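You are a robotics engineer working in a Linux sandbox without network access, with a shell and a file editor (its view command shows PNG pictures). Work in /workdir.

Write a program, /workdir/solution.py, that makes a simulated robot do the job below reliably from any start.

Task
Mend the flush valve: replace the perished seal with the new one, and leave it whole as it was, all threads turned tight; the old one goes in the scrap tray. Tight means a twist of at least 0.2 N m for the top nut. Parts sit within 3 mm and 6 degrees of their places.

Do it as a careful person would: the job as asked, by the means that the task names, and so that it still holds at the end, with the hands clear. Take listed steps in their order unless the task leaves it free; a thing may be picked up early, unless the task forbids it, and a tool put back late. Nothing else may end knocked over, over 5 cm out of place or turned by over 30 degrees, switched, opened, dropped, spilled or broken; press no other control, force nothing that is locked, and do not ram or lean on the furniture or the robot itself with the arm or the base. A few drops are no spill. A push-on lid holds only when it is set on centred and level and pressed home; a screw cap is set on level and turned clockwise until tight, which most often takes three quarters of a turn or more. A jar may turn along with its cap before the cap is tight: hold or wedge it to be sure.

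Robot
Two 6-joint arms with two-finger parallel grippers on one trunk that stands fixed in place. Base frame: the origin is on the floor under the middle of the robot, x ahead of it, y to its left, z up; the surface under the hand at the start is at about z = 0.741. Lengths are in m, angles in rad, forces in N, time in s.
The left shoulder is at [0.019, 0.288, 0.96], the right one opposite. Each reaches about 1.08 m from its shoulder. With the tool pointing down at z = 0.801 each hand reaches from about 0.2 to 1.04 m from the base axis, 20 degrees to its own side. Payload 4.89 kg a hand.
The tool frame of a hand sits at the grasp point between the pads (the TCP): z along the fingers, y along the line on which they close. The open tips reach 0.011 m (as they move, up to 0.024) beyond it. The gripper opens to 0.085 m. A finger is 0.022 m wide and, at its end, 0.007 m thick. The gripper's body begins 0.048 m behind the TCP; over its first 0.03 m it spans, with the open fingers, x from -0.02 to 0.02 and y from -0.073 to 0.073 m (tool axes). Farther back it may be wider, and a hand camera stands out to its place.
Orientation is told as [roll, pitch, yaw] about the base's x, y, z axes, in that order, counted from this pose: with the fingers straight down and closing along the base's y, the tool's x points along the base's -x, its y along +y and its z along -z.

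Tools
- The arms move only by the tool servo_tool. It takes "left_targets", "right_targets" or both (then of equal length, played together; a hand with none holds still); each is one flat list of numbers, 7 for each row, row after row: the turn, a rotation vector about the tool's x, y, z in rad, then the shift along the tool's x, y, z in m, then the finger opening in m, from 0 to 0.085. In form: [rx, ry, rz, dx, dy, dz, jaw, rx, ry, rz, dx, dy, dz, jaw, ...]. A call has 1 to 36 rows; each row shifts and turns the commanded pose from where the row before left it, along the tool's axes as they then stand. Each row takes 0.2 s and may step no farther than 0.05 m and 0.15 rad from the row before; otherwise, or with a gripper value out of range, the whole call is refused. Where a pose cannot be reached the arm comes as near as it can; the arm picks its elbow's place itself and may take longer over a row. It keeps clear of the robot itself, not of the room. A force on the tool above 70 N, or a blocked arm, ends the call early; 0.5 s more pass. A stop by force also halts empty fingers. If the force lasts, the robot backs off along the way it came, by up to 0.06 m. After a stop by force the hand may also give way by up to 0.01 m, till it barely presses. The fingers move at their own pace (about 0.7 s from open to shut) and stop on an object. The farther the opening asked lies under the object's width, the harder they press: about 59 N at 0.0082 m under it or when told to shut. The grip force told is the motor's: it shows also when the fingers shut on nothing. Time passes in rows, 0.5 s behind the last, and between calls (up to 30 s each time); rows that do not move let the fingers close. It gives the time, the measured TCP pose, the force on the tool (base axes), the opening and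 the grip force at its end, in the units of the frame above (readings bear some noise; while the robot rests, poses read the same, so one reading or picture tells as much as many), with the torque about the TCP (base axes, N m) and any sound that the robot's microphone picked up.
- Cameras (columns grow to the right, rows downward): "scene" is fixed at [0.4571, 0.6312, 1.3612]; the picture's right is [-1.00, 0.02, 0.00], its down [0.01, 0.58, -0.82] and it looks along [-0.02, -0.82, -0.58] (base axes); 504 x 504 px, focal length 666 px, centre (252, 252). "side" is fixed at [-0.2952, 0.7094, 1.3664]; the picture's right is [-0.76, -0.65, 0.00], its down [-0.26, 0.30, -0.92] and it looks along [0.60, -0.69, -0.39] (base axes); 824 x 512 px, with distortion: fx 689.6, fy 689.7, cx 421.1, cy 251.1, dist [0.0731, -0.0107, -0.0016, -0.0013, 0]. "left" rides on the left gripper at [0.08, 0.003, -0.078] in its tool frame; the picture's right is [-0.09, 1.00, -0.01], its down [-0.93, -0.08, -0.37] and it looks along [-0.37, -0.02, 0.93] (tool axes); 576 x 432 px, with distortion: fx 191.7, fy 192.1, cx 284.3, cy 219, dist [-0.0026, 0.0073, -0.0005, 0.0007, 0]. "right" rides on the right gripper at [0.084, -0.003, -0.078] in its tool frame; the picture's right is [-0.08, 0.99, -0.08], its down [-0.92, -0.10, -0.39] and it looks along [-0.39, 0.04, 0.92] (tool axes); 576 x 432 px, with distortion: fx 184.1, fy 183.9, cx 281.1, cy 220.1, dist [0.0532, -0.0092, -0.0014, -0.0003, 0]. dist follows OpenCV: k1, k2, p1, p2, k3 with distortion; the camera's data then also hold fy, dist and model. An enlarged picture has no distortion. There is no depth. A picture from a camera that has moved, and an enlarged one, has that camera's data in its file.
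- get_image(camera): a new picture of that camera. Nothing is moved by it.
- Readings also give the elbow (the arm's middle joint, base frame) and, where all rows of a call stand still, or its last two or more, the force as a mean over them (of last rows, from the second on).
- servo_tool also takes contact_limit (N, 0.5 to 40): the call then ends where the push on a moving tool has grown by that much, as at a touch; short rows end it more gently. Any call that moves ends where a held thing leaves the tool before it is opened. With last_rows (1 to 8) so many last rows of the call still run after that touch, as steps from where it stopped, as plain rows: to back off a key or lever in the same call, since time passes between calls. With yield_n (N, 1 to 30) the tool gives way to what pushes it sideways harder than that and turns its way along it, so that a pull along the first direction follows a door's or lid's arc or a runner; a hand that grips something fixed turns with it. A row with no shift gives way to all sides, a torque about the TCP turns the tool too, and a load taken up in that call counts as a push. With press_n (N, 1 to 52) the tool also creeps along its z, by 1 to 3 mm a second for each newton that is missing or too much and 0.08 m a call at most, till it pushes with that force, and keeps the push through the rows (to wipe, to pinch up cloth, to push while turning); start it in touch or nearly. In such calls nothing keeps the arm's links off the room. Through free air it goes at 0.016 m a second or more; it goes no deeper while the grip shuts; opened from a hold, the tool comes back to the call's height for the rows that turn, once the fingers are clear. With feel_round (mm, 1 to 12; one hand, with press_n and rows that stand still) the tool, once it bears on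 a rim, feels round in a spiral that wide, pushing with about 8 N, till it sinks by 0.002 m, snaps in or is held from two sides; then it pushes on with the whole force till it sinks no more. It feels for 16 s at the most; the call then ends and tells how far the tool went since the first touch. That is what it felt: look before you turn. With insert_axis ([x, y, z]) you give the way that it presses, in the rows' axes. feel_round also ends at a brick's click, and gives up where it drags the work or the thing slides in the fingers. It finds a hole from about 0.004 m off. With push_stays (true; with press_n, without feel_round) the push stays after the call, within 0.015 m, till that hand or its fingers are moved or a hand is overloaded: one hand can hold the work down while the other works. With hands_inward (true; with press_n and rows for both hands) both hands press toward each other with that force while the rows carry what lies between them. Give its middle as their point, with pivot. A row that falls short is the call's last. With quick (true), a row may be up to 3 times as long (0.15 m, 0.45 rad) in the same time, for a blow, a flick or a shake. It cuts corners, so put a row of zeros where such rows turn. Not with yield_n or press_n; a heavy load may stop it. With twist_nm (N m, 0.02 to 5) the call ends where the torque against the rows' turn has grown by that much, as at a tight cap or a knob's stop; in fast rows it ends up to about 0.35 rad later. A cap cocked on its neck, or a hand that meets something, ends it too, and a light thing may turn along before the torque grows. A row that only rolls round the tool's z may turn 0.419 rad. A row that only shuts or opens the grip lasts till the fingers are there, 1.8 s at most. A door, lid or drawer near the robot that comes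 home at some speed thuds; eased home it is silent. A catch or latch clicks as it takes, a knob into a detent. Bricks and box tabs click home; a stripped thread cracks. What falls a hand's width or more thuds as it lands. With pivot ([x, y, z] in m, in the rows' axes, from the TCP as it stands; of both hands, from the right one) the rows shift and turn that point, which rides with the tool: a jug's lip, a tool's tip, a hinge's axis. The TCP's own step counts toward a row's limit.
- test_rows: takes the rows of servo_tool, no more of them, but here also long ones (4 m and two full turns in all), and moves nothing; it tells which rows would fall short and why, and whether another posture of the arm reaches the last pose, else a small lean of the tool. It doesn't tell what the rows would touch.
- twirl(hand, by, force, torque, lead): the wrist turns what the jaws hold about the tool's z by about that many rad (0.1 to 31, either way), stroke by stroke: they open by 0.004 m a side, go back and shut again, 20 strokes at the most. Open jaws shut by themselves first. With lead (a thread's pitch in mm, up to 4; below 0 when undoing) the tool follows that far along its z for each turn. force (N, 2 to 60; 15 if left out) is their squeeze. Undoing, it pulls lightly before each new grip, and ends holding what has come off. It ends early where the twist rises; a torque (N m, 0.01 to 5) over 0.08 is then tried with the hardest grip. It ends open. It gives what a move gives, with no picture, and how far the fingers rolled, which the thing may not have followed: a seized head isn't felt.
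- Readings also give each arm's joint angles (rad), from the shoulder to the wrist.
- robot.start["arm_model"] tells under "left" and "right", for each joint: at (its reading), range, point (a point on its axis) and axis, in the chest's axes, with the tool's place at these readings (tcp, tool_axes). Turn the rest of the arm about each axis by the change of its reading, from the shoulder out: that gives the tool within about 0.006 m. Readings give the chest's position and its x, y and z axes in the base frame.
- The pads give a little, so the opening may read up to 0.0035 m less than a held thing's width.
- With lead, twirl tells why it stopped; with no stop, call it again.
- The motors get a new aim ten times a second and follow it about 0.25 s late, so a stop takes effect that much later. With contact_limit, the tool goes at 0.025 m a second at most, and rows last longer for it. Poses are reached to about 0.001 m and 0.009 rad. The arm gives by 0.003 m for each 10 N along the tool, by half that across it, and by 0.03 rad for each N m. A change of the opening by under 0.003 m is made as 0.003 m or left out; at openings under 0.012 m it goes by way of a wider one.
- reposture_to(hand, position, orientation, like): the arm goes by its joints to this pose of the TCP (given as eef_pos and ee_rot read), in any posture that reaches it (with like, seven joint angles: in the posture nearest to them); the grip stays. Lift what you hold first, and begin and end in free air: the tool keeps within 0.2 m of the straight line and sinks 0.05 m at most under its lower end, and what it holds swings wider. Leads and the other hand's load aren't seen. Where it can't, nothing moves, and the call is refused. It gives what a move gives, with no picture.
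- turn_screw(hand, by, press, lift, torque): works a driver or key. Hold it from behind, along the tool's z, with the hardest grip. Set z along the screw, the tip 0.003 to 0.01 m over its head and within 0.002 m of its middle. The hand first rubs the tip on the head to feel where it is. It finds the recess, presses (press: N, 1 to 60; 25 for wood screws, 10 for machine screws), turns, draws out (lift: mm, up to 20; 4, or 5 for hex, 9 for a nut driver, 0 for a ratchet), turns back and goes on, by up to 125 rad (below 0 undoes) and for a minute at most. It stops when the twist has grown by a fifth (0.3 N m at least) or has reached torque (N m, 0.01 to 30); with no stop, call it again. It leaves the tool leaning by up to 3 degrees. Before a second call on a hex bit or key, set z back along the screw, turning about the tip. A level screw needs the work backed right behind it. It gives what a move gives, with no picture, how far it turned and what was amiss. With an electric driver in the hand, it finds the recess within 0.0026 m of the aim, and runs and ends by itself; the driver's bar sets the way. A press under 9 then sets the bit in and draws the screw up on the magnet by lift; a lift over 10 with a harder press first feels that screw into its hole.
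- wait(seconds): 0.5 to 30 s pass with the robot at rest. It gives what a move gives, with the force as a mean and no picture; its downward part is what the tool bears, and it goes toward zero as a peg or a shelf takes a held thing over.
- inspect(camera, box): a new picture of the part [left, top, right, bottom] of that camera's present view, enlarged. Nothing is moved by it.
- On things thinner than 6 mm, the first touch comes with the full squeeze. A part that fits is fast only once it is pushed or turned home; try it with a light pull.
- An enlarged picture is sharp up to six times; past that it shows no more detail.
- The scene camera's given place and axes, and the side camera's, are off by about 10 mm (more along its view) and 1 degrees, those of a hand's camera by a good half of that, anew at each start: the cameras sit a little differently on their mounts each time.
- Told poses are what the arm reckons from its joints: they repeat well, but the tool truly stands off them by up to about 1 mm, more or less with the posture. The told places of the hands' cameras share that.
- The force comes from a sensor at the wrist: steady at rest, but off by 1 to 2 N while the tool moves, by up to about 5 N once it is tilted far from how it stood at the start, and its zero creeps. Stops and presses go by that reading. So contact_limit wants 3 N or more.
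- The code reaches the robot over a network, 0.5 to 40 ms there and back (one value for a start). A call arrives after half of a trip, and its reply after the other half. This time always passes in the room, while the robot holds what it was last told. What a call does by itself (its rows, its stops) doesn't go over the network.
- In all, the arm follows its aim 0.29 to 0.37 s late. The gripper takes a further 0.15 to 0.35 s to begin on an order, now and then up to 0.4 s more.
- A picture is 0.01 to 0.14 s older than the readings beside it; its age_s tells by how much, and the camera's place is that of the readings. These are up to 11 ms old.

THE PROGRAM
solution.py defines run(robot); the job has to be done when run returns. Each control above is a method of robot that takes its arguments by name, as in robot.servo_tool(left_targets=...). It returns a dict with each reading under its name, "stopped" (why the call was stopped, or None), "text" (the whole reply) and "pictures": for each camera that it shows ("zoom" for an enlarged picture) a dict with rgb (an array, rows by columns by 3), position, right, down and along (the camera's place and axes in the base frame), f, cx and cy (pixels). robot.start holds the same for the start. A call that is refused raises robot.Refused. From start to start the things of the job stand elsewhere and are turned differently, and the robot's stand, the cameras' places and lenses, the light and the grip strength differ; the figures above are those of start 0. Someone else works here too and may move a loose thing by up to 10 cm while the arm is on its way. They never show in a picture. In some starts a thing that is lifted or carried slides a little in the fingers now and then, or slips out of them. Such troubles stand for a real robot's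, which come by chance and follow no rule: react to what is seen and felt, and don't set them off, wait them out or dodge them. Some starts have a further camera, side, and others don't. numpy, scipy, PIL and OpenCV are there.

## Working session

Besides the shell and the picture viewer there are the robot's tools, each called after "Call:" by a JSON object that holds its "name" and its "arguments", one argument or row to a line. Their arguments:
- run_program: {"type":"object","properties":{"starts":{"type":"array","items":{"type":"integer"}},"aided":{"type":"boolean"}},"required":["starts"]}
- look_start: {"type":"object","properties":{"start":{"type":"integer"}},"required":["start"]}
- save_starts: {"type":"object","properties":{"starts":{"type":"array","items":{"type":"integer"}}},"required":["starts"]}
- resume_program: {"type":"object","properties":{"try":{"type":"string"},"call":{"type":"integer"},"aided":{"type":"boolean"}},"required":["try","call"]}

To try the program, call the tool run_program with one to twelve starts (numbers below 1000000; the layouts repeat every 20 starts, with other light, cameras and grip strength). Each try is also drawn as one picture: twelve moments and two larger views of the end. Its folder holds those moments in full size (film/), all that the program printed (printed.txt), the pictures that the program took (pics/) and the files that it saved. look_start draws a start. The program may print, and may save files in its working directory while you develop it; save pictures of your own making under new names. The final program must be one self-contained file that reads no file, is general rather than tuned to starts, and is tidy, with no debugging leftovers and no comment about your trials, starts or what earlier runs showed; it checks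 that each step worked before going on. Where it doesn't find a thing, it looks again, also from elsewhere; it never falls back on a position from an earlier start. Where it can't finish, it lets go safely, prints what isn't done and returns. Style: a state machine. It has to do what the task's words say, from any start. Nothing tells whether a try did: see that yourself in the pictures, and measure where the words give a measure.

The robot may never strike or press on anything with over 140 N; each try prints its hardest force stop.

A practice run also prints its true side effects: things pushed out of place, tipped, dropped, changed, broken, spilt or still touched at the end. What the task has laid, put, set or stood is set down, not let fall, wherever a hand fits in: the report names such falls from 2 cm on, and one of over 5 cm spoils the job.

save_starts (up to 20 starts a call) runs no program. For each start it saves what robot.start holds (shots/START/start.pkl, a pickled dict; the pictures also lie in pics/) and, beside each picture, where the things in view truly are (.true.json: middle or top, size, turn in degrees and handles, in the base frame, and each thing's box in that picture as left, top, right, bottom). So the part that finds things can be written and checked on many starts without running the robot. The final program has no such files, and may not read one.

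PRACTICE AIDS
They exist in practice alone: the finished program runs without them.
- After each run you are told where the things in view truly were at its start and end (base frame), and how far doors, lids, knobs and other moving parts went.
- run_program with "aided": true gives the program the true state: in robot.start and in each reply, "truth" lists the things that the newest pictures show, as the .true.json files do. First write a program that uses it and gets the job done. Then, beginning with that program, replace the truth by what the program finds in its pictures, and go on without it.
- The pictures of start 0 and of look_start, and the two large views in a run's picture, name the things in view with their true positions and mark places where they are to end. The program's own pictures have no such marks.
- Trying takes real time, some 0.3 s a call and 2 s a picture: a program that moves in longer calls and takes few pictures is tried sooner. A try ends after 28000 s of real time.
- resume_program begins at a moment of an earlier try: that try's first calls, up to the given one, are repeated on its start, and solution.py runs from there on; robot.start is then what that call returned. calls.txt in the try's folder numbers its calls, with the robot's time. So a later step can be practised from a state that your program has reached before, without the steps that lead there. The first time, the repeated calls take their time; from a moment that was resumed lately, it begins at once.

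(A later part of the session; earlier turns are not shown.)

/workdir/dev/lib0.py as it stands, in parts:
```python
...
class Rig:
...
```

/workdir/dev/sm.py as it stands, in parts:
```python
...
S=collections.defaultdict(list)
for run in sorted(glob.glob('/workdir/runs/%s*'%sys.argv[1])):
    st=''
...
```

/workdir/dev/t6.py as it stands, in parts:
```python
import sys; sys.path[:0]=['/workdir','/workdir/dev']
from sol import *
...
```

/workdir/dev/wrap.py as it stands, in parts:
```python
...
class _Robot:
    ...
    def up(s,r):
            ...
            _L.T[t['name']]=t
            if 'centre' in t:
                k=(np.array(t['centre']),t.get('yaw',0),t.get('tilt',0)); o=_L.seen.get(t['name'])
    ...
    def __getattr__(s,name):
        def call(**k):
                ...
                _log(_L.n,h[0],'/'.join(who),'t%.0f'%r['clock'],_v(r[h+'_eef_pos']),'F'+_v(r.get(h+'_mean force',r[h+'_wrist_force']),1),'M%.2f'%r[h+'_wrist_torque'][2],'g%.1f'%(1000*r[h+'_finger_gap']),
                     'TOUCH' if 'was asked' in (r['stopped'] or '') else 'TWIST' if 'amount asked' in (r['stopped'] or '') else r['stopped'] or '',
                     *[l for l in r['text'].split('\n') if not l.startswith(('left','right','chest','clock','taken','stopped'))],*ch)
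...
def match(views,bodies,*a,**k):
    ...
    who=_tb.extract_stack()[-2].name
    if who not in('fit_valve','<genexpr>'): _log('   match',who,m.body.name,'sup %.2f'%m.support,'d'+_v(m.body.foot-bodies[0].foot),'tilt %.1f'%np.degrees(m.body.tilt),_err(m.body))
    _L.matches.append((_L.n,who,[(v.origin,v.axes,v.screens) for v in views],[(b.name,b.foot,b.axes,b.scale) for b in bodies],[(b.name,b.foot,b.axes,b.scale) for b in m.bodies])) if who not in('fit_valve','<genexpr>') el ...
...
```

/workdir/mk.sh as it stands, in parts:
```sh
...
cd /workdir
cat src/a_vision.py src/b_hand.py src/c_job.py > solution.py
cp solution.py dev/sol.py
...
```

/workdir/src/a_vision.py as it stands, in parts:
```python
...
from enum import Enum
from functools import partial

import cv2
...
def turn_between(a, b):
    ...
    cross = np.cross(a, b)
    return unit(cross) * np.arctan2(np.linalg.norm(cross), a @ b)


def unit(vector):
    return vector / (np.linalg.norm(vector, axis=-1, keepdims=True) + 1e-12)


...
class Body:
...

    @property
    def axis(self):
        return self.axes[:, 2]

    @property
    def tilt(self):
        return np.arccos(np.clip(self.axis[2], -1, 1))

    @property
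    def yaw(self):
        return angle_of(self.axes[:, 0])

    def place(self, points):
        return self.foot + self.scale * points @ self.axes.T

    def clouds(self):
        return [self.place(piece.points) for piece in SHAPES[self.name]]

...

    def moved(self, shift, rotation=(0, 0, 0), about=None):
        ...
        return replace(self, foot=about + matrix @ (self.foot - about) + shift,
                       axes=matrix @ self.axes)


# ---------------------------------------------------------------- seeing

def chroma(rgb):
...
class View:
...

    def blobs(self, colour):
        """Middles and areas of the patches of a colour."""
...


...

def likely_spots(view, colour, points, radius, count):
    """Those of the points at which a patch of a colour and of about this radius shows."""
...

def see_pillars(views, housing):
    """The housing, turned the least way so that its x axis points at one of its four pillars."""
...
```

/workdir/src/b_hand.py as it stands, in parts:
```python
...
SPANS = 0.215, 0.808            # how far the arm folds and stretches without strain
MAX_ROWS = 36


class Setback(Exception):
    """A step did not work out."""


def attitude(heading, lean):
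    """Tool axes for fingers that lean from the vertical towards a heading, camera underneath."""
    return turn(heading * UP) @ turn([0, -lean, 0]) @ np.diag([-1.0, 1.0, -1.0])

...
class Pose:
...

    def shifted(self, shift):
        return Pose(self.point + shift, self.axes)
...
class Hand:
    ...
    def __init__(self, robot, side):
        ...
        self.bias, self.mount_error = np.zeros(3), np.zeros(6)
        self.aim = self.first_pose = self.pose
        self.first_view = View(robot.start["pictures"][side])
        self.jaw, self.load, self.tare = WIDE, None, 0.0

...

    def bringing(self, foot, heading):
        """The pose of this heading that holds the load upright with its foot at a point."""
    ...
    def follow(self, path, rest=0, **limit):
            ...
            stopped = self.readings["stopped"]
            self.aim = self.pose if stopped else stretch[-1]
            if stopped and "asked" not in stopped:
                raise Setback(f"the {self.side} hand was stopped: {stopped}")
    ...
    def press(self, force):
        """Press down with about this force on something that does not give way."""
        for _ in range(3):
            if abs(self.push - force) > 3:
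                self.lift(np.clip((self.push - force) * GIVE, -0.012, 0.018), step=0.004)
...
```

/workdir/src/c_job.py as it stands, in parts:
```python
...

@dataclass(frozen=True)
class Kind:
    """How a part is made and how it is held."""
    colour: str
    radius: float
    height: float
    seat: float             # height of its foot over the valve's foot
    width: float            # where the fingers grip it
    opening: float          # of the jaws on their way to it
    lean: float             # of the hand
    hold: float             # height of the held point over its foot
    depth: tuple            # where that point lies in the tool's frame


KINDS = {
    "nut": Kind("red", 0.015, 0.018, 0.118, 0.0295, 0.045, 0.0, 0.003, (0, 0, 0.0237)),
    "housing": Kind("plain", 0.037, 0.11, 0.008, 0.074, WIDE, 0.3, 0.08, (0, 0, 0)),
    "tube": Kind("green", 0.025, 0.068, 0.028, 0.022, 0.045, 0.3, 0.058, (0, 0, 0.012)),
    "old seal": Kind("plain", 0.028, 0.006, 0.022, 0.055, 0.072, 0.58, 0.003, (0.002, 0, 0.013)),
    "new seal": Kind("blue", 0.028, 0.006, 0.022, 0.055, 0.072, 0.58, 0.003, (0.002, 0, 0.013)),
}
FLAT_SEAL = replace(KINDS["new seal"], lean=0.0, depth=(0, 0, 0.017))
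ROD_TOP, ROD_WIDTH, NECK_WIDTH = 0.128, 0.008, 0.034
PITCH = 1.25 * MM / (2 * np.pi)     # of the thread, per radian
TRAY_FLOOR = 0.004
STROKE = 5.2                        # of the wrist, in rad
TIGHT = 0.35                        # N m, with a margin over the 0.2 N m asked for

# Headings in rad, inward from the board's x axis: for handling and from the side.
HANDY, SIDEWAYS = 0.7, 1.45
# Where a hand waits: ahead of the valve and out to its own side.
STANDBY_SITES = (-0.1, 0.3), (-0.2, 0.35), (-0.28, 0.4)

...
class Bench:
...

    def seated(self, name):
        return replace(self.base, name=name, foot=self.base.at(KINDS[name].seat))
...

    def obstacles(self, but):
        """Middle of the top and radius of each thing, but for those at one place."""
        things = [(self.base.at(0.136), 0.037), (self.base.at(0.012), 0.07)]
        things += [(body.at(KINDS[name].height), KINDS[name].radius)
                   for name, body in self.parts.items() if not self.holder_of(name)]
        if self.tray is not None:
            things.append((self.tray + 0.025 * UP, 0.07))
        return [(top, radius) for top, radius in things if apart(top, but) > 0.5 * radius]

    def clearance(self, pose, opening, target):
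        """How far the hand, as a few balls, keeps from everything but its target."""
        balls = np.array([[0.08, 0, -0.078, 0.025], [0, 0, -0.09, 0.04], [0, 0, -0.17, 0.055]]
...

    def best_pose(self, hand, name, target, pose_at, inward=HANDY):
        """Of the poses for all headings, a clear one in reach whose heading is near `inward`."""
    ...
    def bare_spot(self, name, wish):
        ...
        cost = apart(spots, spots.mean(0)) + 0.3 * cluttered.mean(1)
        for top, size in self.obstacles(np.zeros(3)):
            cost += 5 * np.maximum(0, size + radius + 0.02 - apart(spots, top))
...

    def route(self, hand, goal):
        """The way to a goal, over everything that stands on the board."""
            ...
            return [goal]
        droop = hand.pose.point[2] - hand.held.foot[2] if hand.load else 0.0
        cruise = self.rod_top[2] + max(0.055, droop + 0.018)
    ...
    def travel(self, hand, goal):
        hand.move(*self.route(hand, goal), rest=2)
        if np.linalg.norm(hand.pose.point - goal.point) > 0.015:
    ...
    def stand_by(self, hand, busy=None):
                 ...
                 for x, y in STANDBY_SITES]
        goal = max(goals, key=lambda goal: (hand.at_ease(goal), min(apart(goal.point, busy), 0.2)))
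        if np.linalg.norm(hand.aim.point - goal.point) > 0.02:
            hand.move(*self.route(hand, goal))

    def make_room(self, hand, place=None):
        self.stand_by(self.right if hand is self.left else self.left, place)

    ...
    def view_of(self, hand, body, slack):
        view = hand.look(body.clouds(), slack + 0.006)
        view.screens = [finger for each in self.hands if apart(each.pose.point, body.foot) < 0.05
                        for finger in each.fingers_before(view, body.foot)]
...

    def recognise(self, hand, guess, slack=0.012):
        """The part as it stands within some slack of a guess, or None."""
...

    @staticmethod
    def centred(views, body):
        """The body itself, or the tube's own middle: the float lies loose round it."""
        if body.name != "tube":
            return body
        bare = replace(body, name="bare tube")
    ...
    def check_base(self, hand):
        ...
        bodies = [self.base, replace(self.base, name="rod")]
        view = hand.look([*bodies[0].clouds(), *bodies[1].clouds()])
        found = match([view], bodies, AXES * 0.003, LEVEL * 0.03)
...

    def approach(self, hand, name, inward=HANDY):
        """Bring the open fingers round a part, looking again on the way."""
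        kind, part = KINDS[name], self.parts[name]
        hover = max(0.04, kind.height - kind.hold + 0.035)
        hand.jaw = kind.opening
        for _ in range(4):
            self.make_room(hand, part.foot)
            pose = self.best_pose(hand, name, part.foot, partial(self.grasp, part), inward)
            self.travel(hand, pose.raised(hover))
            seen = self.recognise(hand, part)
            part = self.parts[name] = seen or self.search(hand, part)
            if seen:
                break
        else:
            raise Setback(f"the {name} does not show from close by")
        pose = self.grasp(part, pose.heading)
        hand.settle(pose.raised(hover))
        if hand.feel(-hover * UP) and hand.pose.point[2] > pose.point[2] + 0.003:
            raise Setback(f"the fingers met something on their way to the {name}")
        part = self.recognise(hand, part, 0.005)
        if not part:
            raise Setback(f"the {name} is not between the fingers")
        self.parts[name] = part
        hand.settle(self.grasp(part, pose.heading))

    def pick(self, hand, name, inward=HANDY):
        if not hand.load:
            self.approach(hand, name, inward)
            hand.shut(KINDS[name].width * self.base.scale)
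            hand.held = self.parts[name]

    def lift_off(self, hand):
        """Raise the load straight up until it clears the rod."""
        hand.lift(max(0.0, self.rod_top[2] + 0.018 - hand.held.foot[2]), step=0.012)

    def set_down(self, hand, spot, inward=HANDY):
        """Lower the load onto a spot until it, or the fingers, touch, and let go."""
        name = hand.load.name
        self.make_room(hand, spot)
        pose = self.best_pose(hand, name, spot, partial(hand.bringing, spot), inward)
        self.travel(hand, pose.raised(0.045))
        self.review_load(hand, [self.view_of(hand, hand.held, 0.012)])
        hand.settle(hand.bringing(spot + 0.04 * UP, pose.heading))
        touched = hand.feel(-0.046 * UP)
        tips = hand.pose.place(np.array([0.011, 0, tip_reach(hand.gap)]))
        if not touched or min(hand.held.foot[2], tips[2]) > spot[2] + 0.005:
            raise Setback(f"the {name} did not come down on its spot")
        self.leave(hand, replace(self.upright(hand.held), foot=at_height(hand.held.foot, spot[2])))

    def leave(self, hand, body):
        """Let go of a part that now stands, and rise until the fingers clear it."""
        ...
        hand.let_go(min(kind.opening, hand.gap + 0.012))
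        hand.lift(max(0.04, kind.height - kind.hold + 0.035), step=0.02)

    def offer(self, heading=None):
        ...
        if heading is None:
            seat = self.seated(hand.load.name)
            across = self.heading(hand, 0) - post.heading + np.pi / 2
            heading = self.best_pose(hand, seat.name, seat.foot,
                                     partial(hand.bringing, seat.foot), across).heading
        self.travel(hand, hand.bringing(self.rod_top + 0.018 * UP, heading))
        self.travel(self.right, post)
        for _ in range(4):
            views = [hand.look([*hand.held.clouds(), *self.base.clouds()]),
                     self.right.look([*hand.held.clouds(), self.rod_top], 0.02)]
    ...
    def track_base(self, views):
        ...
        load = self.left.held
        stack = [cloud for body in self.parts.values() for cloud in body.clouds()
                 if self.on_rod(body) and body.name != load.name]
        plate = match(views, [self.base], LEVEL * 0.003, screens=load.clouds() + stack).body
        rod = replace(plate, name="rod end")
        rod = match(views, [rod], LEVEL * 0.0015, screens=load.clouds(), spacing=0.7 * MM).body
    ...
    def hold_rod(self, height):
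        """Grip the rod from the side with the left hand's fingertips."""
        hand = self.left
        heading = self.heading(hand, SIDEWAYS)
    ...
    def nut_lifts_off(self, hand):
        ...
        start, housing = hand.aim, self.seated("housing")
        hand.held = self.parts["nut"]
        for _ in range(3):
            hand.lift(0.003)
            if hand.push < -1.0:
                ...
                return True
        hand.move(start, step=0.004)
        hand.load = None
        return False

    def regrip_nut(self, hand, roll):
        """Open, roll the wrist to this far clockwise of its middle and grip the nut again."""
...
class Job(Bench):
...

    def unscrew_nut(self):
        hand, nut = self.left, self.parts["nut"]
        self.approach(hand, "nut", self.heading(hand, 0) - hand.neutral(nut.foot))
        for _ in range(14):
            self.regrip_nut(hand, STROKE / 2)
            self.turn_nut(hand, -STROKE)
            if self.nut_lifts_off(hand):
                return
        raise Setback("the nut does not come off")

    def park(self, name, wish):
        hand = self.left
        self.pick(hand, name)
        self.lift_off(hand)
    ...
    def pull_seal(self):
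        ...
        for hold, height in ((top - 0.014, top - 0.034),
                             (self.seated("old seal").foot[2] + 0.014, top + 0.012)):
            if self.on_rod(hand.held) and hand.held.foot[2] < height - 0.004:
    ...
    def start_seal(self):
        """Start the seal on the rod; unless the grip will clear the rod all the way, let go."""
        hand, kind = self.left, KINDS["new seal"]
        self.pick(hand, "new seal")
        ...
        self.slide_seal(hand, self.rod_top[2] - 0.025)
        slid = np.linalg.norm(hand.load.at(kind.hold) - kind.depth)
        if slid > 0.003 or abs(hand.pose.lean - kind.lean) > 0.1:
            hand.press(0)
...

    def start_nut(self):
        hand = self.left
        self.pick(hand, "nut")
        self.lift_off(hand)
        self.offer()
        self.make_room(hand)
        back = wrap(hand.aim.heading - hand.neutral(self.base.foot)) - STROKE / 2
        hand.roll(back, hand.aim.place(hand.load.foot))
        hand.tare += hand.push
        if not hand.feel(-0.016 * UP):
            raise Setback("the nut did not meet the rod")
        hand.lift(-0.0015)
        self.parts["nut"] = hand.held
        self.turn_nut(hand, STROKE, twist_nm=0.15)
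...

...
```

```bash
cd /workdir && cp -r src old/src_017 && cat > /tmp/e2.py <<'E'
import sys; sys.path.insert(0,'/workdir/dev')
from ed import *
A,B,C='src/a_vision.py','src/b_hand.py','src/c_job.py'
sub(A,'from functools import partial\n','',
'''    def place(self, points):
        return self.foot + self.scale''','''    @property
    def underside(self):
        """The point under its middle on the level of its lowest point."""
        points = np.vstack(self.clouds())
        return at_height((points.min(0) + points.max(0)) / 2, points[:, 2].min())

    def place(self, points):
        return self.foot + self.scale''',
'''                       axes=matrix @ self.axes)
''','''                       axes=matrix @ self.axes)

    def upright(self):
        return self.moved(0, turn_between(self.axis, UP))
''',
'''    return unit(cross) * np.arctan2(np.linalg.norm(cross), a @ b)''',
'''    return unit(cross + [1e-9, 0, 0]) * np.arctan2(np.linalg.norm(cross), a @ b)''',
'''keepdims=True) + 1e-12)''','''keepdims=True) + 1e-18)''',
'''    def blobs(self, colour):''','''    def shows(self, points):
        pixels = self.project(points)
        shown = self.holds(pixels)
        for corners in map(self.project, self.screens):
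            shown &= ~covered(pixels, corners[hull_of(corners)], 1)
        return shown

    def blobs(self, colour):''',
'''def see_pillars(''','''def right_way_round(view, nut):
    """The nut, turned end for end if need be: only its underside has a hole."""
    facing = unit(view.origin - nut.foot) @ nut.axis
    end = 0.018 * UP * (facing > 0)
    middle, face = (np.percentile(view.sample(view.project(nut.place(end + ring(r)))).mean(-1), 30)
                    for r in (0.002, 0.009))
    if abs(facing) > 0.35 and (middle < 0.72 * face) == (facing > 0):
        return nut.moved(0, np.pi * nut.axes[:, 0], nut.at(0.009))
    return nut


def see_pillars(''')
method(A,'likely_spots','''
def patchiness(view, points, colour, radius):
    """How plainly a patch of a colour and of about this radius shows at each point."""
    pixels, gain = view.project(points), view.f / view.depth(points)
    pattern = np.vstack([ring(0.3 * radius, 4), ring(0.7 * radius, 8), ring(2 * radius, 12)])
    rgb = view.blurred().sample(pixels[:, None] + gain[:, None, None] * pattern[:, :2])
    like = np.maximum(*foreign(rgb)) if colour == "plain" else likeness(rgb, colour)
    return like[:, :12].mean(1) - 0.8 * like[:, 12:].mean(1)


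def roundness(view, points, radius):
    """How much of what shows within a radius of each point is made of level rings round it."""
    pattern = np.vstack([ring(r, 10) for r in np.linspace(0.15, 1, 9) * radius])
    light = np.log(view.sample(view.project(points[:, None] + pattern)) + 10)
    rings = light.reshape(len(points), 9, 10, 3).mean(2)
    return rings.var(1).sum(1) / (light.var(1).sum(1) + 0.01)
''')
sub(B,'''class Setback(Exception):
    """A step did not work out."""
''','''class Setback(Exception):
    """A step did not work out."""


class OutOfReach(Setback):
    """A hand cannot get to a place."""
''','''MAX_ROWS = 36
''','''MAX_LEAN = 1.25                 # rad; beyond it the wrist would come down on the board
MAX_ROWS = 36
''','''    def shifted(self, shift):''','''    def carry(self, load):
        """Where a body that is given in the tool's frame lies in the room."""
        return replace(load, foot=self.place(load.foot), axes=self.axes @ load.axes)

    def following(self, before, after):
        """The pose that stands to a body now as this one did before."""
        matrix = after.axes @ before.axes.T
        return Pose(after.foot + matrix @ (self.point - before.foot), matrix @ self.axes)

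    def shifted(self, shift):''','''        pose = self.pose
        return replace(self.load, foot=pose.place(self.load.foot), axes=pose.axes @ self.load.axes)
''','''        return self.pose.carry(self.load)
''','''            self.aim = self.pose if stopped else stretch[-1]
''','''            fell_short = "out of reach" in self.readings["text"]
            self.aim = self.pose if stopped or fell_short else stretch[-1]
''')
method(B,'bringing','''
    @property
    def upright_lean(self):
        """The lean at which the hand would hold its load upright."""
        return np.arctan2(-self.load.axis[0], -self.load.axis[2])

    def bringing(self, point, heading):
        """The pose that rests the load on a point: upright if it can, else on its side."""
        lean = self.upright_lean
        if abs(lean) < MAX_LEAN:
            axes = attitude(heading, lean)
            axes = turn(turn_between(axes @ self.load.axis, UP)) @ axes
        else:
            axes = attitude(heading, lean - np.copysign(np.pi / 2, lean))
        return Pose(point - Pose(np.zeros(3), axes).carry(self.load).underside, axes)
''')
s=open('/workdir/'+C).read()
a=s.index('@dataclass(frozen=True)\nclass Kind'); b=s.index('FLAT_SEAL =')
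s=s[:a]+'''@dataclass(frozen=True)
class Kind:
    """How a part is made and how it is held. Heights count from its foot."""
    colour: str
    patch: float            # height of the middle of what has that colour
    radius: float
    height: float
    seat: float             # how far its foot lies over the valve's foot
    width: float            # where the fingers grip it
    opening: float          # of the jaws on their way to it
    lean: float             # of the hand
    hold: float             # height of the held point
    depth: tuple            # where that point lies in the tool's frame

    @property
    def hover(self):
        """How far over their hold the fingers are clear of it."""
        return max(0.04, self.height - self.hold + 0.035)


SEAL = Kind("blue", 0.005, 0.028, 0.006, 0.022, 0.055, 0.072, 0.58, 0.003, (0.002, 0, 0.013))
KINDS = {
    "nut": Kind("red", 0.011, 0.015, 0.018, 0.118, 0.0295, 0.045, 0.0, 0.003, (0, 0, 0.0237)),
    "housing": Kind("plain", 0.06, 0.037, 0.11, 0.008, 0.074, WIDE, 0.3, 0.08, (0, 0, 0)),
    "tube": Kind("green", 0.053, 0.025, 0.068, 0.028, 0.022, 0.045, 0.3, 0.058, (0, 0, 0.012)),
    "old seal": replace(SEAL, colour="plain"),
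    "new seal": SEAL,
}
'''+s[b:]
import re
s=re.sub(r'self\.upright\(self\.centred\(views, found\.body\)\)','self.centred(views, found.body).upright()',s)
s=re.sub(r'self\.upright\(([^()]*)\)',r'\1.upright()',s)
s=s.replace('''    @staticmethod
    def upright(body):
        return body.moved(0, turn_between(body.axis, UP))

''','')
open('/workdir/'+C,'w').write(s)
sub(C,'FLAT_SEAL = replace(KINDS["new seal"], lean=0.0, depth=(0, 0, 0.017))\n',
'''FLAT_SEAL = replace(SEAL, lean=0.0, depth=(0, 0, 0.017))
FALLEN = 0.8                        # rad of tilt, from which a part counts as fallen over
TIPPING_LEAN = 0.58                 # of the hand that takes a fallen part to stand it up
''','''    def seated(self, name):''','''    def headings(self, hand, inward):
        """Headings that suit a hand, from the one asked for outward."""
        angles = sorted(inward + np.arange(-16, 17) * 0.2, key=lambda angle: abs(angle - inward))
        return [self.heading(hand, angle) for angle in angles if abs(angle) < 1.75]

    def seated(self, name):''',
'''    def obstacles(self, but):''','''    def grasps(self, hand, body, inward):
        """Poses that hold a part, the handiest first."""
        kind, headings = KINDS[body.name], self.headings(hand, inward)
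        if body.tilt < FALLEN:
            return [self.grasp(body, heading) for heading in headings]
        if body.tilt < np.pi - FALLEN:
            footward = angle_of(-body.axis)
            ways = (footward, TIPPING_LEAN), (footward, 0.0), (footward + np.pi, 0.0)
        else:
            ways = [(heading, TIPPING_LEAN) for heading in headings]
        waist, depth = body.at(max(kind.hold, kind.height / 2)), kind.depth[2] - 0.003
        return [Pose(waist - depth * attitude(*way)[:, 2], attitude(*way)) for way in ways]

    def obstacles(self, but):''')
method(C,'obstacles','''
    def obstacles(self, but):
        """Middle of the top and radius of each thing, but for one part."""
        things = [(self.base.at(0.136), 0.015), (self.base.at(0.022), 0.025),
                  (self.base.at(0.008), 0.07)]
        things += [(body.at(KINDS[name].height), KINDS[name].radius)
                   for name, body in self.parts.items() if name != but and not self.holder_of(name)]
        if self.tray is not None:
            things.append((self.tray + 0.025 * UP, 0.07))
        return things
''')
method(C,'clearance','''
    def clearance(self, pose, name, place):
        """How far the hand, as a few balls, keeps from all but a part and what is at its place."""
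        half = KINDS[name].opening / 2
        balls = np.array([[0.08, 0, -0.078, 0.025], [0, 0, -0.09, 0.04], [0, 0, -0.17, 0.055]]
                         + [[0, side * y, z, radius] for side in (-1, 1) for y, z, radius in
                            ((half, 0.01, 0.014), (half + 0.01, -0.03, 0.02))])
        middles = pose.place(balls[:, :3])
        return min((np.maximum(apart(middles, top) - radius, middles[:, 2] - top[2])
                    - balls[:, 3]).min()
                   for top, radius in self.obstacles(name) if apart(top, place) > 0.5 * radius)
''')
method(C,'best_pose','''
    def best_pose(self, hand, name, place, poses):
        """Of some poses for handling a part at a place, an early one that is clear and in reach."""
        costs = [0.1 * rank + 200 * max(0.0, 0.012 - self.clearance(pose, name, place))
                 for rank, pose in enumerate(poses)]
        for index in np.argsort(costs):
            if hand.reaches(*self.route(hand, poses[index])):
                return poses[index]
        raise OutOfReach(f"the {hand.side} hand does not reach the place of the {name}")

    def delivery(self, hand, place, inward):
        """The best pose for resting the load on a place."""
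        poses = [hand.bringing(place, heading) for heading in self.headings(hand, inward)]
        return self.best_pose(hand, hand.load.name, place, poses)
''')
sub(C,'self.obstacles(np.zeros(3))','self.obstacles(name)',
'droop = hand.pose.point[2] - hand.held.foot[2] if hand.load else 0.0','droop = np.linalg.norm(hand.load.foot) if hand.load else 0.0',
'hand.move(*self.route(hand, goal), rest=2)','hand.move(*self.route(hand, goal), step=0.02 if hand.load else 0.04, rest=2)',
'STANDBY_SITES = (-0.1, 0.3), (-0.2, 0.35), (-0.28, 0.4)','STANDBY_SITES = (-0.1, 0.3), (0.06, 0.33), (-0.13, 0.37)',
'''    def route(self, hand, goal):''','''    def other(self, hand):
        return self.right if hand is self.left else self.left

    def route(self, hand, goal):''',
'self.stand_by(self.right if hand is self.left else self.left, place)','self.stand_by(self.other(hand), place)',
'''        goal = max(goals, key=lambda goal: (hand.at_ease(goal), min(apart(goal.point, busy), 0.2)))
        if np.linalg.norm(hand.aim.point - goal.point) > 0.02:
            hand.move(*self.route(hand, goal))
''','''        for goal in sorted(goals, key=lambda goal: -min(apart(goal.point, busy), 0.2)):
            if np.linalg.norm(hand.aim.point - goal.point) < 0.02:
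                return
            if hand.reaches(*self.route(hand, goal)):
                break
        hand.move(*self.route(hand, goal))
''',
'if apart(each.pose.point, body.foot) < 0.05','if apart(each.pose.point, body.foot) < 0.1')
method(C,'recognise','''
    def fit(self, view, guess, slack):
        """Match a part within some slack of a guess, by the plainest pose that will do."""
        middle, swing = guess.at(KINDS[guess.name].height / 2), 30 * slack
        found = match([view], [guess], AXES * slack, [swing * UP] * int(guess.tilt > 0.1), middle)
        if found.support < 0.7:
            tilted = match([view], [guess], AXES * slack, swing * guess.axes.T[:2], middle, rounds=4)
            if tilted.support > max(0.6, found.support + 0.15):
                found = tilted
        mounted, under = self.on_rod(found.body), found.body.underside
        ground = self.seated(guess.name).foot[2] if mounted else self.base.foot[2]
        if under[2] < ground + 0.0025 and not (mounted and guess.name == "nut"):
            resting = found.body.moved(view.cast(view.project(under), ground) - under)
            resting = match([view], [resting], LEVEL * 0.004)
            if resting.support > found.support - 0.2 or under[2] < ground - 0.018:
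                return resting
        return found

    def detailed(self, view, body):
        """A matched part, put right by what its outline does not tell."""
        if body.name == "nut" and not self.on_rod(body):
            return right_way_round(view, body)
        return self.centred([view], body)

    def recognise(self, hand, guess, slack=0.012):
        """The part as it lies within some slack of a guess, or None."""
        view = self.view_of(hand, guess, slack)
        found = self.fit(view, guess, slack)
        if found.support < (0.6 if slack > 0.005 else 0.4):
            return None
        return self.detailed(view, found.body)
''')
method(C,'search','''
    def leads(self, view, last):
        """For each place where a wide view hints at a lost part, the ways it may lie there."""
        name, kind, seat = last.name, KINDS[last.name], self.seated(last.name)
        if apart(last.foot, seat.foot) < 0.05:
            heights = np.linspace(last.foot[2], max(seat.foot[2], last.foot[2] - 0.045), 4)
            on_rod = [replace(seat, foot=at_height(seat.foot, z)) for z in heights]
            yield on_rod if "seal" in name else [seat]
        points = grid(self.base.at(kind.patch), 0.42, 0.004)
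        view.screens = [cloud for part in (*self.parts.values(), self.seated("new seal"))
                        if part.name != name for cloud in part.clouds() if kind.colour == "plain"]
        points = points[view.shows(points) & ((points - seat.foot) @ seat.axes[:, 0] < 0.13)]
        if name == "old seal":
            scores = roundness(view, points, 1.2 * kind.radius)
        else:
            scores = patchiness(view, points, kind.colour, kind.width / 2)
        for spot in best_spots(points, scores, 0.02, 4):
            standing = last.upright().moved(spot - last.upright().at(kind.patch))
            shift = view.cast(view.project(spot), self.base.at(kind.radius)[2]) - spot
            lying = [standing.moved(shift, fall, spot) for fall in ring(np.pi / 2, 8)]
            yield [standing] if "seal" in name else [standing, *lying]

    def search(self, hand, last):
        """Find a part that is not where it was last seen."""
        best, part = 0.55, None
        for target in (last.foot, self.base.foot):
            self.make_room(hand, target)
            for wide in self.lookouts(hand, target):
                for guesses in self.leads(wide, last):
                    view = hand.look([cloud for guess in guesses for cloud in guess.clouds()], 0.026)
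                    for guess in guesses:
                        found = self.fit(view, guess, 0.02)
                        merit = found.support - 0.05 * (found.body.tilt > 0.1)
                        if merit > best:
                            best, part = merit, self.detailed(view, found.body)
                    if best > 0.72:
                        return part
        if not part:
            raise Setback(f"the {last.name} is nowhere to be seen")
        return part
''')
method(C,'approach','''
    def approach(self, hand, name, inward=HANDY):
        """Bring the open fingers round a part, looking again on the way."""
        hover, hand.jaw = KINDS[name].hover, KINDS[name].opening
        for _ in range(4):
            part = self.parts[name]
            self.make_room(hand, part.foot)
            pose = self.best_pose(hand, name, part.foot, self.grasps(hand, part, inward))
            self.travel(hand, pose.raised(hover))
            seen = self.recognise(hand, part)
            self.parts[name] = seen or self.search(hand, part)
            if seen and seen.axis @ part.axis > 0.98:
                break
        else:
            raise Setback(f"the {name} does not show from close by")
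        goal = pose.following(part, seen)
        hand.settle(goal.raised(hover))
        if hand.feel(-hover * UP) and hand.pose.point[2] > goal.point[2] + 0.003:
            raise Setback(f"the fingers met something on their way to the {name}")
        seen = self.recognise(hand, seen, 0.005)
        self.parts[name] = seen or self.parts[name]
        if not seen or seen.axis @ part.axis < 0.9:
            raise Setback(f"the {name} does not lie between the fingers as it should")
        hand.settle(pose.following(part, seen))

    def take(self, hand, name, inward):
        """Grip a part with a hand or, if that does not reach, with the other. Tells which."""
        try:
            self.approach(hand, name, inward)
        except OutOfReach:
            hand = self.other(hand)
            self.approach(hand, name, inward)
        hand.shut(KINDS[name].width * self.base.scale)
        hand.held = self.parts[name]
        return hand
''')
method(C,'pick','''
    def pick(self, hand, name, inward=HANDY):
        """Take a part. One that lies far off or has fallen over is first stood on open ground."""
        for _ in range(5):
            taker = self.holder_of(name) or self.take(hand, name, inward)
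            lean = taker.upright_lean
            if taker is hand and -0.7 < lean < MAX_LEAN:
                return
            if self.on_rod(taker.held):
                self.leave(taker, taker.held)
                break
            spot = self.bare_spot(name, (-0.12, 0.17 if taker is self.left else 0.0))
            self.set_down(taker, spot, SIDEWAYS if -1.9 < lean < -MAX_LEAN else -SIDEWAYS)
        raise Setback(f"the {hand.side} hand does not get the {name} upright")
''')
method(C,'set_down','''
    def set_down(self, hand, spot, inward=HANDY):
        """Lower the load onto a spot until it, or the fingers, touch, and let go."""
        self.make_room(hand, spot)
        pose = self.delivery(hand, spot, inward)
        self.travel(hand, pose.raised(0.045))
        self.review_load(hand, [self.view_of(hand, hand.held, 0.012)])
        self.travel(hand, hand.bringing(spot + 0.04 * UP, pose.heading))
        touched = hand.feel(-0.046 * UP)
        part = hand.held if hand.held.tilt > FALLEN else hand.held.upright()
        tips = hand.pose.place(np.array([[x, 0, tip_reach(hand.gap)] for x in (-0.011, 0.011)]))
        if not touched or min(part.underside[2], *tips[:, 2]) > spot[2] + 0.007:
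            raise Setback(f"the {part.name} did not come down on its spot")
        self.leave(hand, part.moved((spot - part.underside) * UP))
''')
sub(C,'hand.lift(max(0.04, kind.height - kind.hold + 0.035), step=0.02)','hand.lift(kind.hover, step=0.02)',
'''            seat = self.seated(hand.load.name)
            across = self.heading(hand, 0) - post.heading + np.pi / 2
            heading = self.best_pose(hand, seat.name, seat.foot,
                                     partial(hand.bringing, seat.foot), across).heading
''','''            across = self.heading(hand, 0) - post.heading + np.pi / 2
            heading = self.delivery(hand, self.seated(hand.load.name).foot, across).heading
''',
'''        hand.held = self.parts["nut"]
        for _ in range(3):
            hand.lift(0.003)''','''        for _ in range(3):
            hand.lift(0.003)''','''        hand.move(start, step=0.004)
        hand.load = None
''','''        hand.move(start, step=0.004)
''',
'''                self.parts[load.name] = hand.held.upright()
                hand.load = None
''','''                self.parts[load.name] = hand.held.upright()
                hand.let_go(KINDS[load.name].opening)
''',
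'(self.seated("old seal").foot[2] + 0.014, top + 0.012)','(self.seated("old seal").foot[2] + 0.014, top + 0.02)',
'''        pose = self.best_pose(hand, "nut", seat.foot, partial(self.grasp, seat)).raised(-0.009)
''','''        pose = self.best_pose(hand, "nut", seat.foot, self.grasps(hand, seat, HANDY)).raised(-0.009)
''',
'''        self.approach(hand, "nut", self.heading(hand, 0) - hand.neutral(self.base.foot))
''','''        if not self.reach_nut():
            raise Setback("the nut is not on the rod")
''',
'''    def regrip_nut(self, hand, roll):''','''    def reach_nut(self):
        """Bring the left fingers round the nut. Tells whether it sits on the rod."""
        hand = self.left
        self.approach(hand, "nut", self.heading(hand, 0) - hand.neutral(self.base.foot))
        return self.on_rod(self.parts["nut"]) and self.parts["nut"].tilt < FALLEN

    def regrip_nut(self, hand, roll):''',
'hand, kind = self.left, KINDS["new seal"]','hand = self.left',
'hand.load.at(kind.hold) - kind.depth)\n        if slid > 0.003 or abs(hand.pose.lean - kind.lean)','hand.load.at(SEAL.hold) - SEAL.depth)\n        if slid > 0.003 or abs(hand.pose.lean - SEAL.lean)')
method(C,'unscrew_nut','''
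    def unscrew_nut(self):
        hand = self.left
        if not hand.load and not self.reach_nut():
            return
        for _ in range(14):
            self.regrip_nut(hand, STROKE / 2)
            self.turn_nut(hand, -STROKE)
            hand.held = self.parts["nut"]
            if self.nut_lifts_off(hand):
                return
        raise Setback("the nut does not come off")
''')
method(C,'start_nut','''
    def start_nut(self):
        hand = self.left
        self.pick(hand, "nut")
        for _ in range(4):
            if apart(hand.held.foot, self.base.foot) < 0.01 and not self.nut_lifts_off(hand):
                self.leave(hand, hand.held.upright())
                return
            self.lift_off(hand)
            self.offer()
            self.make_room(hand)
            back = wrap(hand.aim.heading - hand.neutral(self.base.foot)) - STROKE / 2
            hand.roll(back, hand.aim.place(hand.load.foot))
            hand.tare += hand.push
            if not hand.feel(-0.016 * UP):
                raise Setback("the nut did not meet the rod")
            hand.lift(-0.0015)
            self.turn_nut(hand, STROKE, twist_nm=0.15)
        raise Setback("the nut did not take the thread")
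''')
E
python /tmp/e2.py && ./mk.sh; grep -n "upright(" src/c_job.py | grep -v "upright()"; cat dev/sm.py
```

```text
dev/sol.py: 1047 too long
dev/sol.py: 1118 too long
import sys,glob,re,collections
import numpy as np
# sm.py RUNPREFIX : summary of matches over runs
S=collections.defaultdict(list)
for run in sorted(glob.glob('/workdir/runs/%s*'%sys.argv[1])):
    st=''
    for l in open(run+'/log.txt'):
        if l.startswith('=='): st=l.split()[1]
        if 'SETBACK' in l: print(run[14:],st,l.strip()[10:130])
        m=re.match(r'\s+match (\w+) (.*?) sup ([\d.]+) d\[(.*?)\] tilt ([\d.]+) ?(?:ERR\[(.*?)\] ttilt ([\d.]+))?',l)
        if m:
            e=np.array(m.group(6).split(),float) if m.group(6) else np.zeros(3)
            S[(m.group(1),m.group(2))].append((float(m.group(3)),np.hypot(*e[:2]),e[2],abs(float(m.group(5))-float(m.group(7) or 0))))
if len(sys.argv)<3:
  for k,v in sorted(S.items()):
    v=np.array(v); print('%-15s %-10s n%3d sup %.2f %.2f  xy %.1f %.1f z %.1f %.1f tilt %.1f'%(*k,len(v),v[:,0].min(),np.median(v[:,0]),np.median(v[:,1]),v[:,1].max(),v[:,2].min(),v[:,2].max(),v[:,3].max()))
```

```bash
cd /workdir && cat > /tmp/e3.py <<'E'
import sys; sys.path.insert(0,'/workdir/dev')
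from ed import *
A,B,C='src/a_vision.py','src/b_hand.py','src/c_job.py'
sub(C,'''            tilted = match([view], [guess], AXES * slack, swing * guess.axes.T[:2], middle, rounds=4)
''','''            tilts = swing * guess.axes.T[:2]
            tilted = match([view], [guess], AXES * slack, tilts, middle, rounds=4)
''','''hand.look([cloud for guess in guesses for cloud in guess.clouds()], 0.026)''','''hand.look(clouds_of(guesses), 0.026)''',
'''        view.screens = [cloud for part in (*self.parts.values(), self.seated("new seal"))
                        if part.name != name for cloud in part.clouds() if kind.colour == "plain"]
        points = points[view.shows(points) & ((points - seat.foot) @ seat.axes[:, 0] < 0.13)]
''','''        if kind.colour == "plain":
            others = [part for part in self.parts.values() if part.name != name]
            view.screens = clouds_of([*others, self.seated("new seal")])
        points = points[view.shows(points) & ((points - seat.foot) @ seat.axes[:, 0] < 0.13)]
        if not len(points):
            return
''','''hand.look([*bodies[0].clouds(), *bodies[1].clouds()])''','hand.look(clouds_of(bodies))',
'hand.look([*hand.held.clouds(), *self.base.clouds()])','hand.look(clouds_of([hand.held, self.base]))',
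'''        stack = [cloud for body in self.parts.values() for cloud in body.clouds()
                 if self.on_rod(body) and body.name != load.name]
        plate = match(views, [self.base], LEVEL * 0.003, screens=load.clouds() + stack).body
''','''        stack = [part for name, part in self.parts.items()
                 if self.on_rod(part) and name != load.name]
        plate = match(views, [self.base], LEVEL * 0.003, screens=clouds_of([load, *stack])).body
''')
sub(A,'''# ---------------------------------------------------------------- seeing
''','''def clouds_of(bodies):
    return [cloud for body in bodies for cloud in body.clouds()]


# ---------------------------------------------------------------- seeing
''')
method(C,'start_nut','''
    def start_nut(self):
        hand = self.left
        self.pick(hand, "nut")
        if not self.on_rod(hand.held) or self.nut_lifts_off(hand):
            self.lift_off(hand)
            self.offer()
            self.make_room(hand)
            back = wrap(hand.aim.heading - hand.neutral(self.base.foot)) - STROKE / 2
            hand.roll(back, hand.aim.place(hand.load.foot))
            hand.tare += hand.push
            if not hand.feel(-0.016 * UP):
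                raise Setback("the nut did not meet the rod")
            hand.lift(-0.0015)
            self.turn_nut(hand, STROKE, twist_nm=0.15)
            if self.nut_lifts_off(hand):
                raise Setback("the nut did not take the thread")
        self.leave(hand, hand.held.upright())
''')
E
python /tmp/e3.py
cat > dev/inject.py <<'E'

# ================= dev only: my own deliberate drops, to exercise the recovery code
_rng=None; _done=set()
def _state():
    return next((f.name for f in _tb.extract_stack() if f.name.upper() in State.__members__),'')
def _release(h):
    load,jaw=h.load,h.jaw; h.let_go(h.gap+0.012); h.lift(0.05,step=0.02); h.set_jaw(jaw); h.load=load
    raise Setback('INJECTED')
_travel0=Bench.travel
def _travel(s,h,goal):
    global _rng
    if _rng is None: _rng=np.random.default_rng(SEED+int(1e4*abs(h.first_pose.point).sum()))
    st=_state()
    if h.load and st in PLAN and st not in _done:
        _done.add(st); mode=PLAN[st]
        if mode=='nat':
            p=h.path(s.route(h,goal),0.01); h.move(*p[:max(2,int(len(p)*_rng.uniform(0.15,1)))][::-2][::-1]); _release(h)
        else:   # lay it over
            spot=s.bare_spot(h.load.name,(-0.11,0.15 if h.load.name=='tube' else _rng.uniform(-0.08,0.1)))
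            for _ in range(20):
                axes=attitude(s.base.yaw+_rng.uniform(1.0,2.9),h.upright_lean-1.2)
                if mode=='head': axes=attitude(s.base.yaw+1.5,-1.2)
                pose=Pose(spot+0.012*UP-Pose(np.zeros(3),axes).carry(h.load).underside,axes)
                if h.reaches(*s.route(h,pose)) and s.clearance(pose,h.load.name,spot)>0.01: break
            _travel0(s,h,pose); _release(h)
    return _travel0(s,h,goal)
Bench.travel=_travel
_slide0=Bench.slide_seal
def _slide(s,h,height,holder=None):
    st=_state()
    if PLAN.get(st+'*') and st+'*' not in _done and _rng.uniform()<0.6:
        _done.add(st+'*'); z=h.held.foot[2]; _slide0(s,h,z+(height-z)*_rng.uniform(0.1,0.6),holder)
        h.press(0); load,jaw=h.load,h.jaw; h.let_go(h.gap+0.012); h.lift(0.015); h.set_jaw(jaw); h.load=load; raise Setback('INJECTED')
    return _slide0(s,h,height,holder)
Bench.slide_seal=_slide
E
cat > inj.sh <<'E'
#!/bin/sh
# inj.sh SEED "PLAN dict"
cd /workdir; ./mk.sh; printf '\nSEED=%s\nPLAN=%s\n' "$1" "$2" >> solution.py; cat dev/inject.py >> solution.py; python -c "import solution"
E
chmod +x inj.sh; sed -i "s/if 'centre' in t:/if 'centre' in t and t['name'] in (*_NAMES.values(),'scrap tray'):/; s/if who not in('fit_valve','<genexpr>'): _log/if who not in('fit_valve','<genexpr>') and (m.support>0.55 or 'search' not in [f.name for f in _tb.extract_stack()[-4:]]): _log/; s/else r\['stopped'\] or '',/else 'LEFT' if 'left the tool' in (r['stopped'] or '') else r['stopped'] or '','SHORT'*('out of reach' in r['text']),/" dev/wrap.py
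./inj.sh 1 "dict(park_nut='lay',park_housing='lay',park_tube='lay',scrap_seal='nat',start_seal='nat',**{'pull_seal*':1})"
```

```text
(no output)
```

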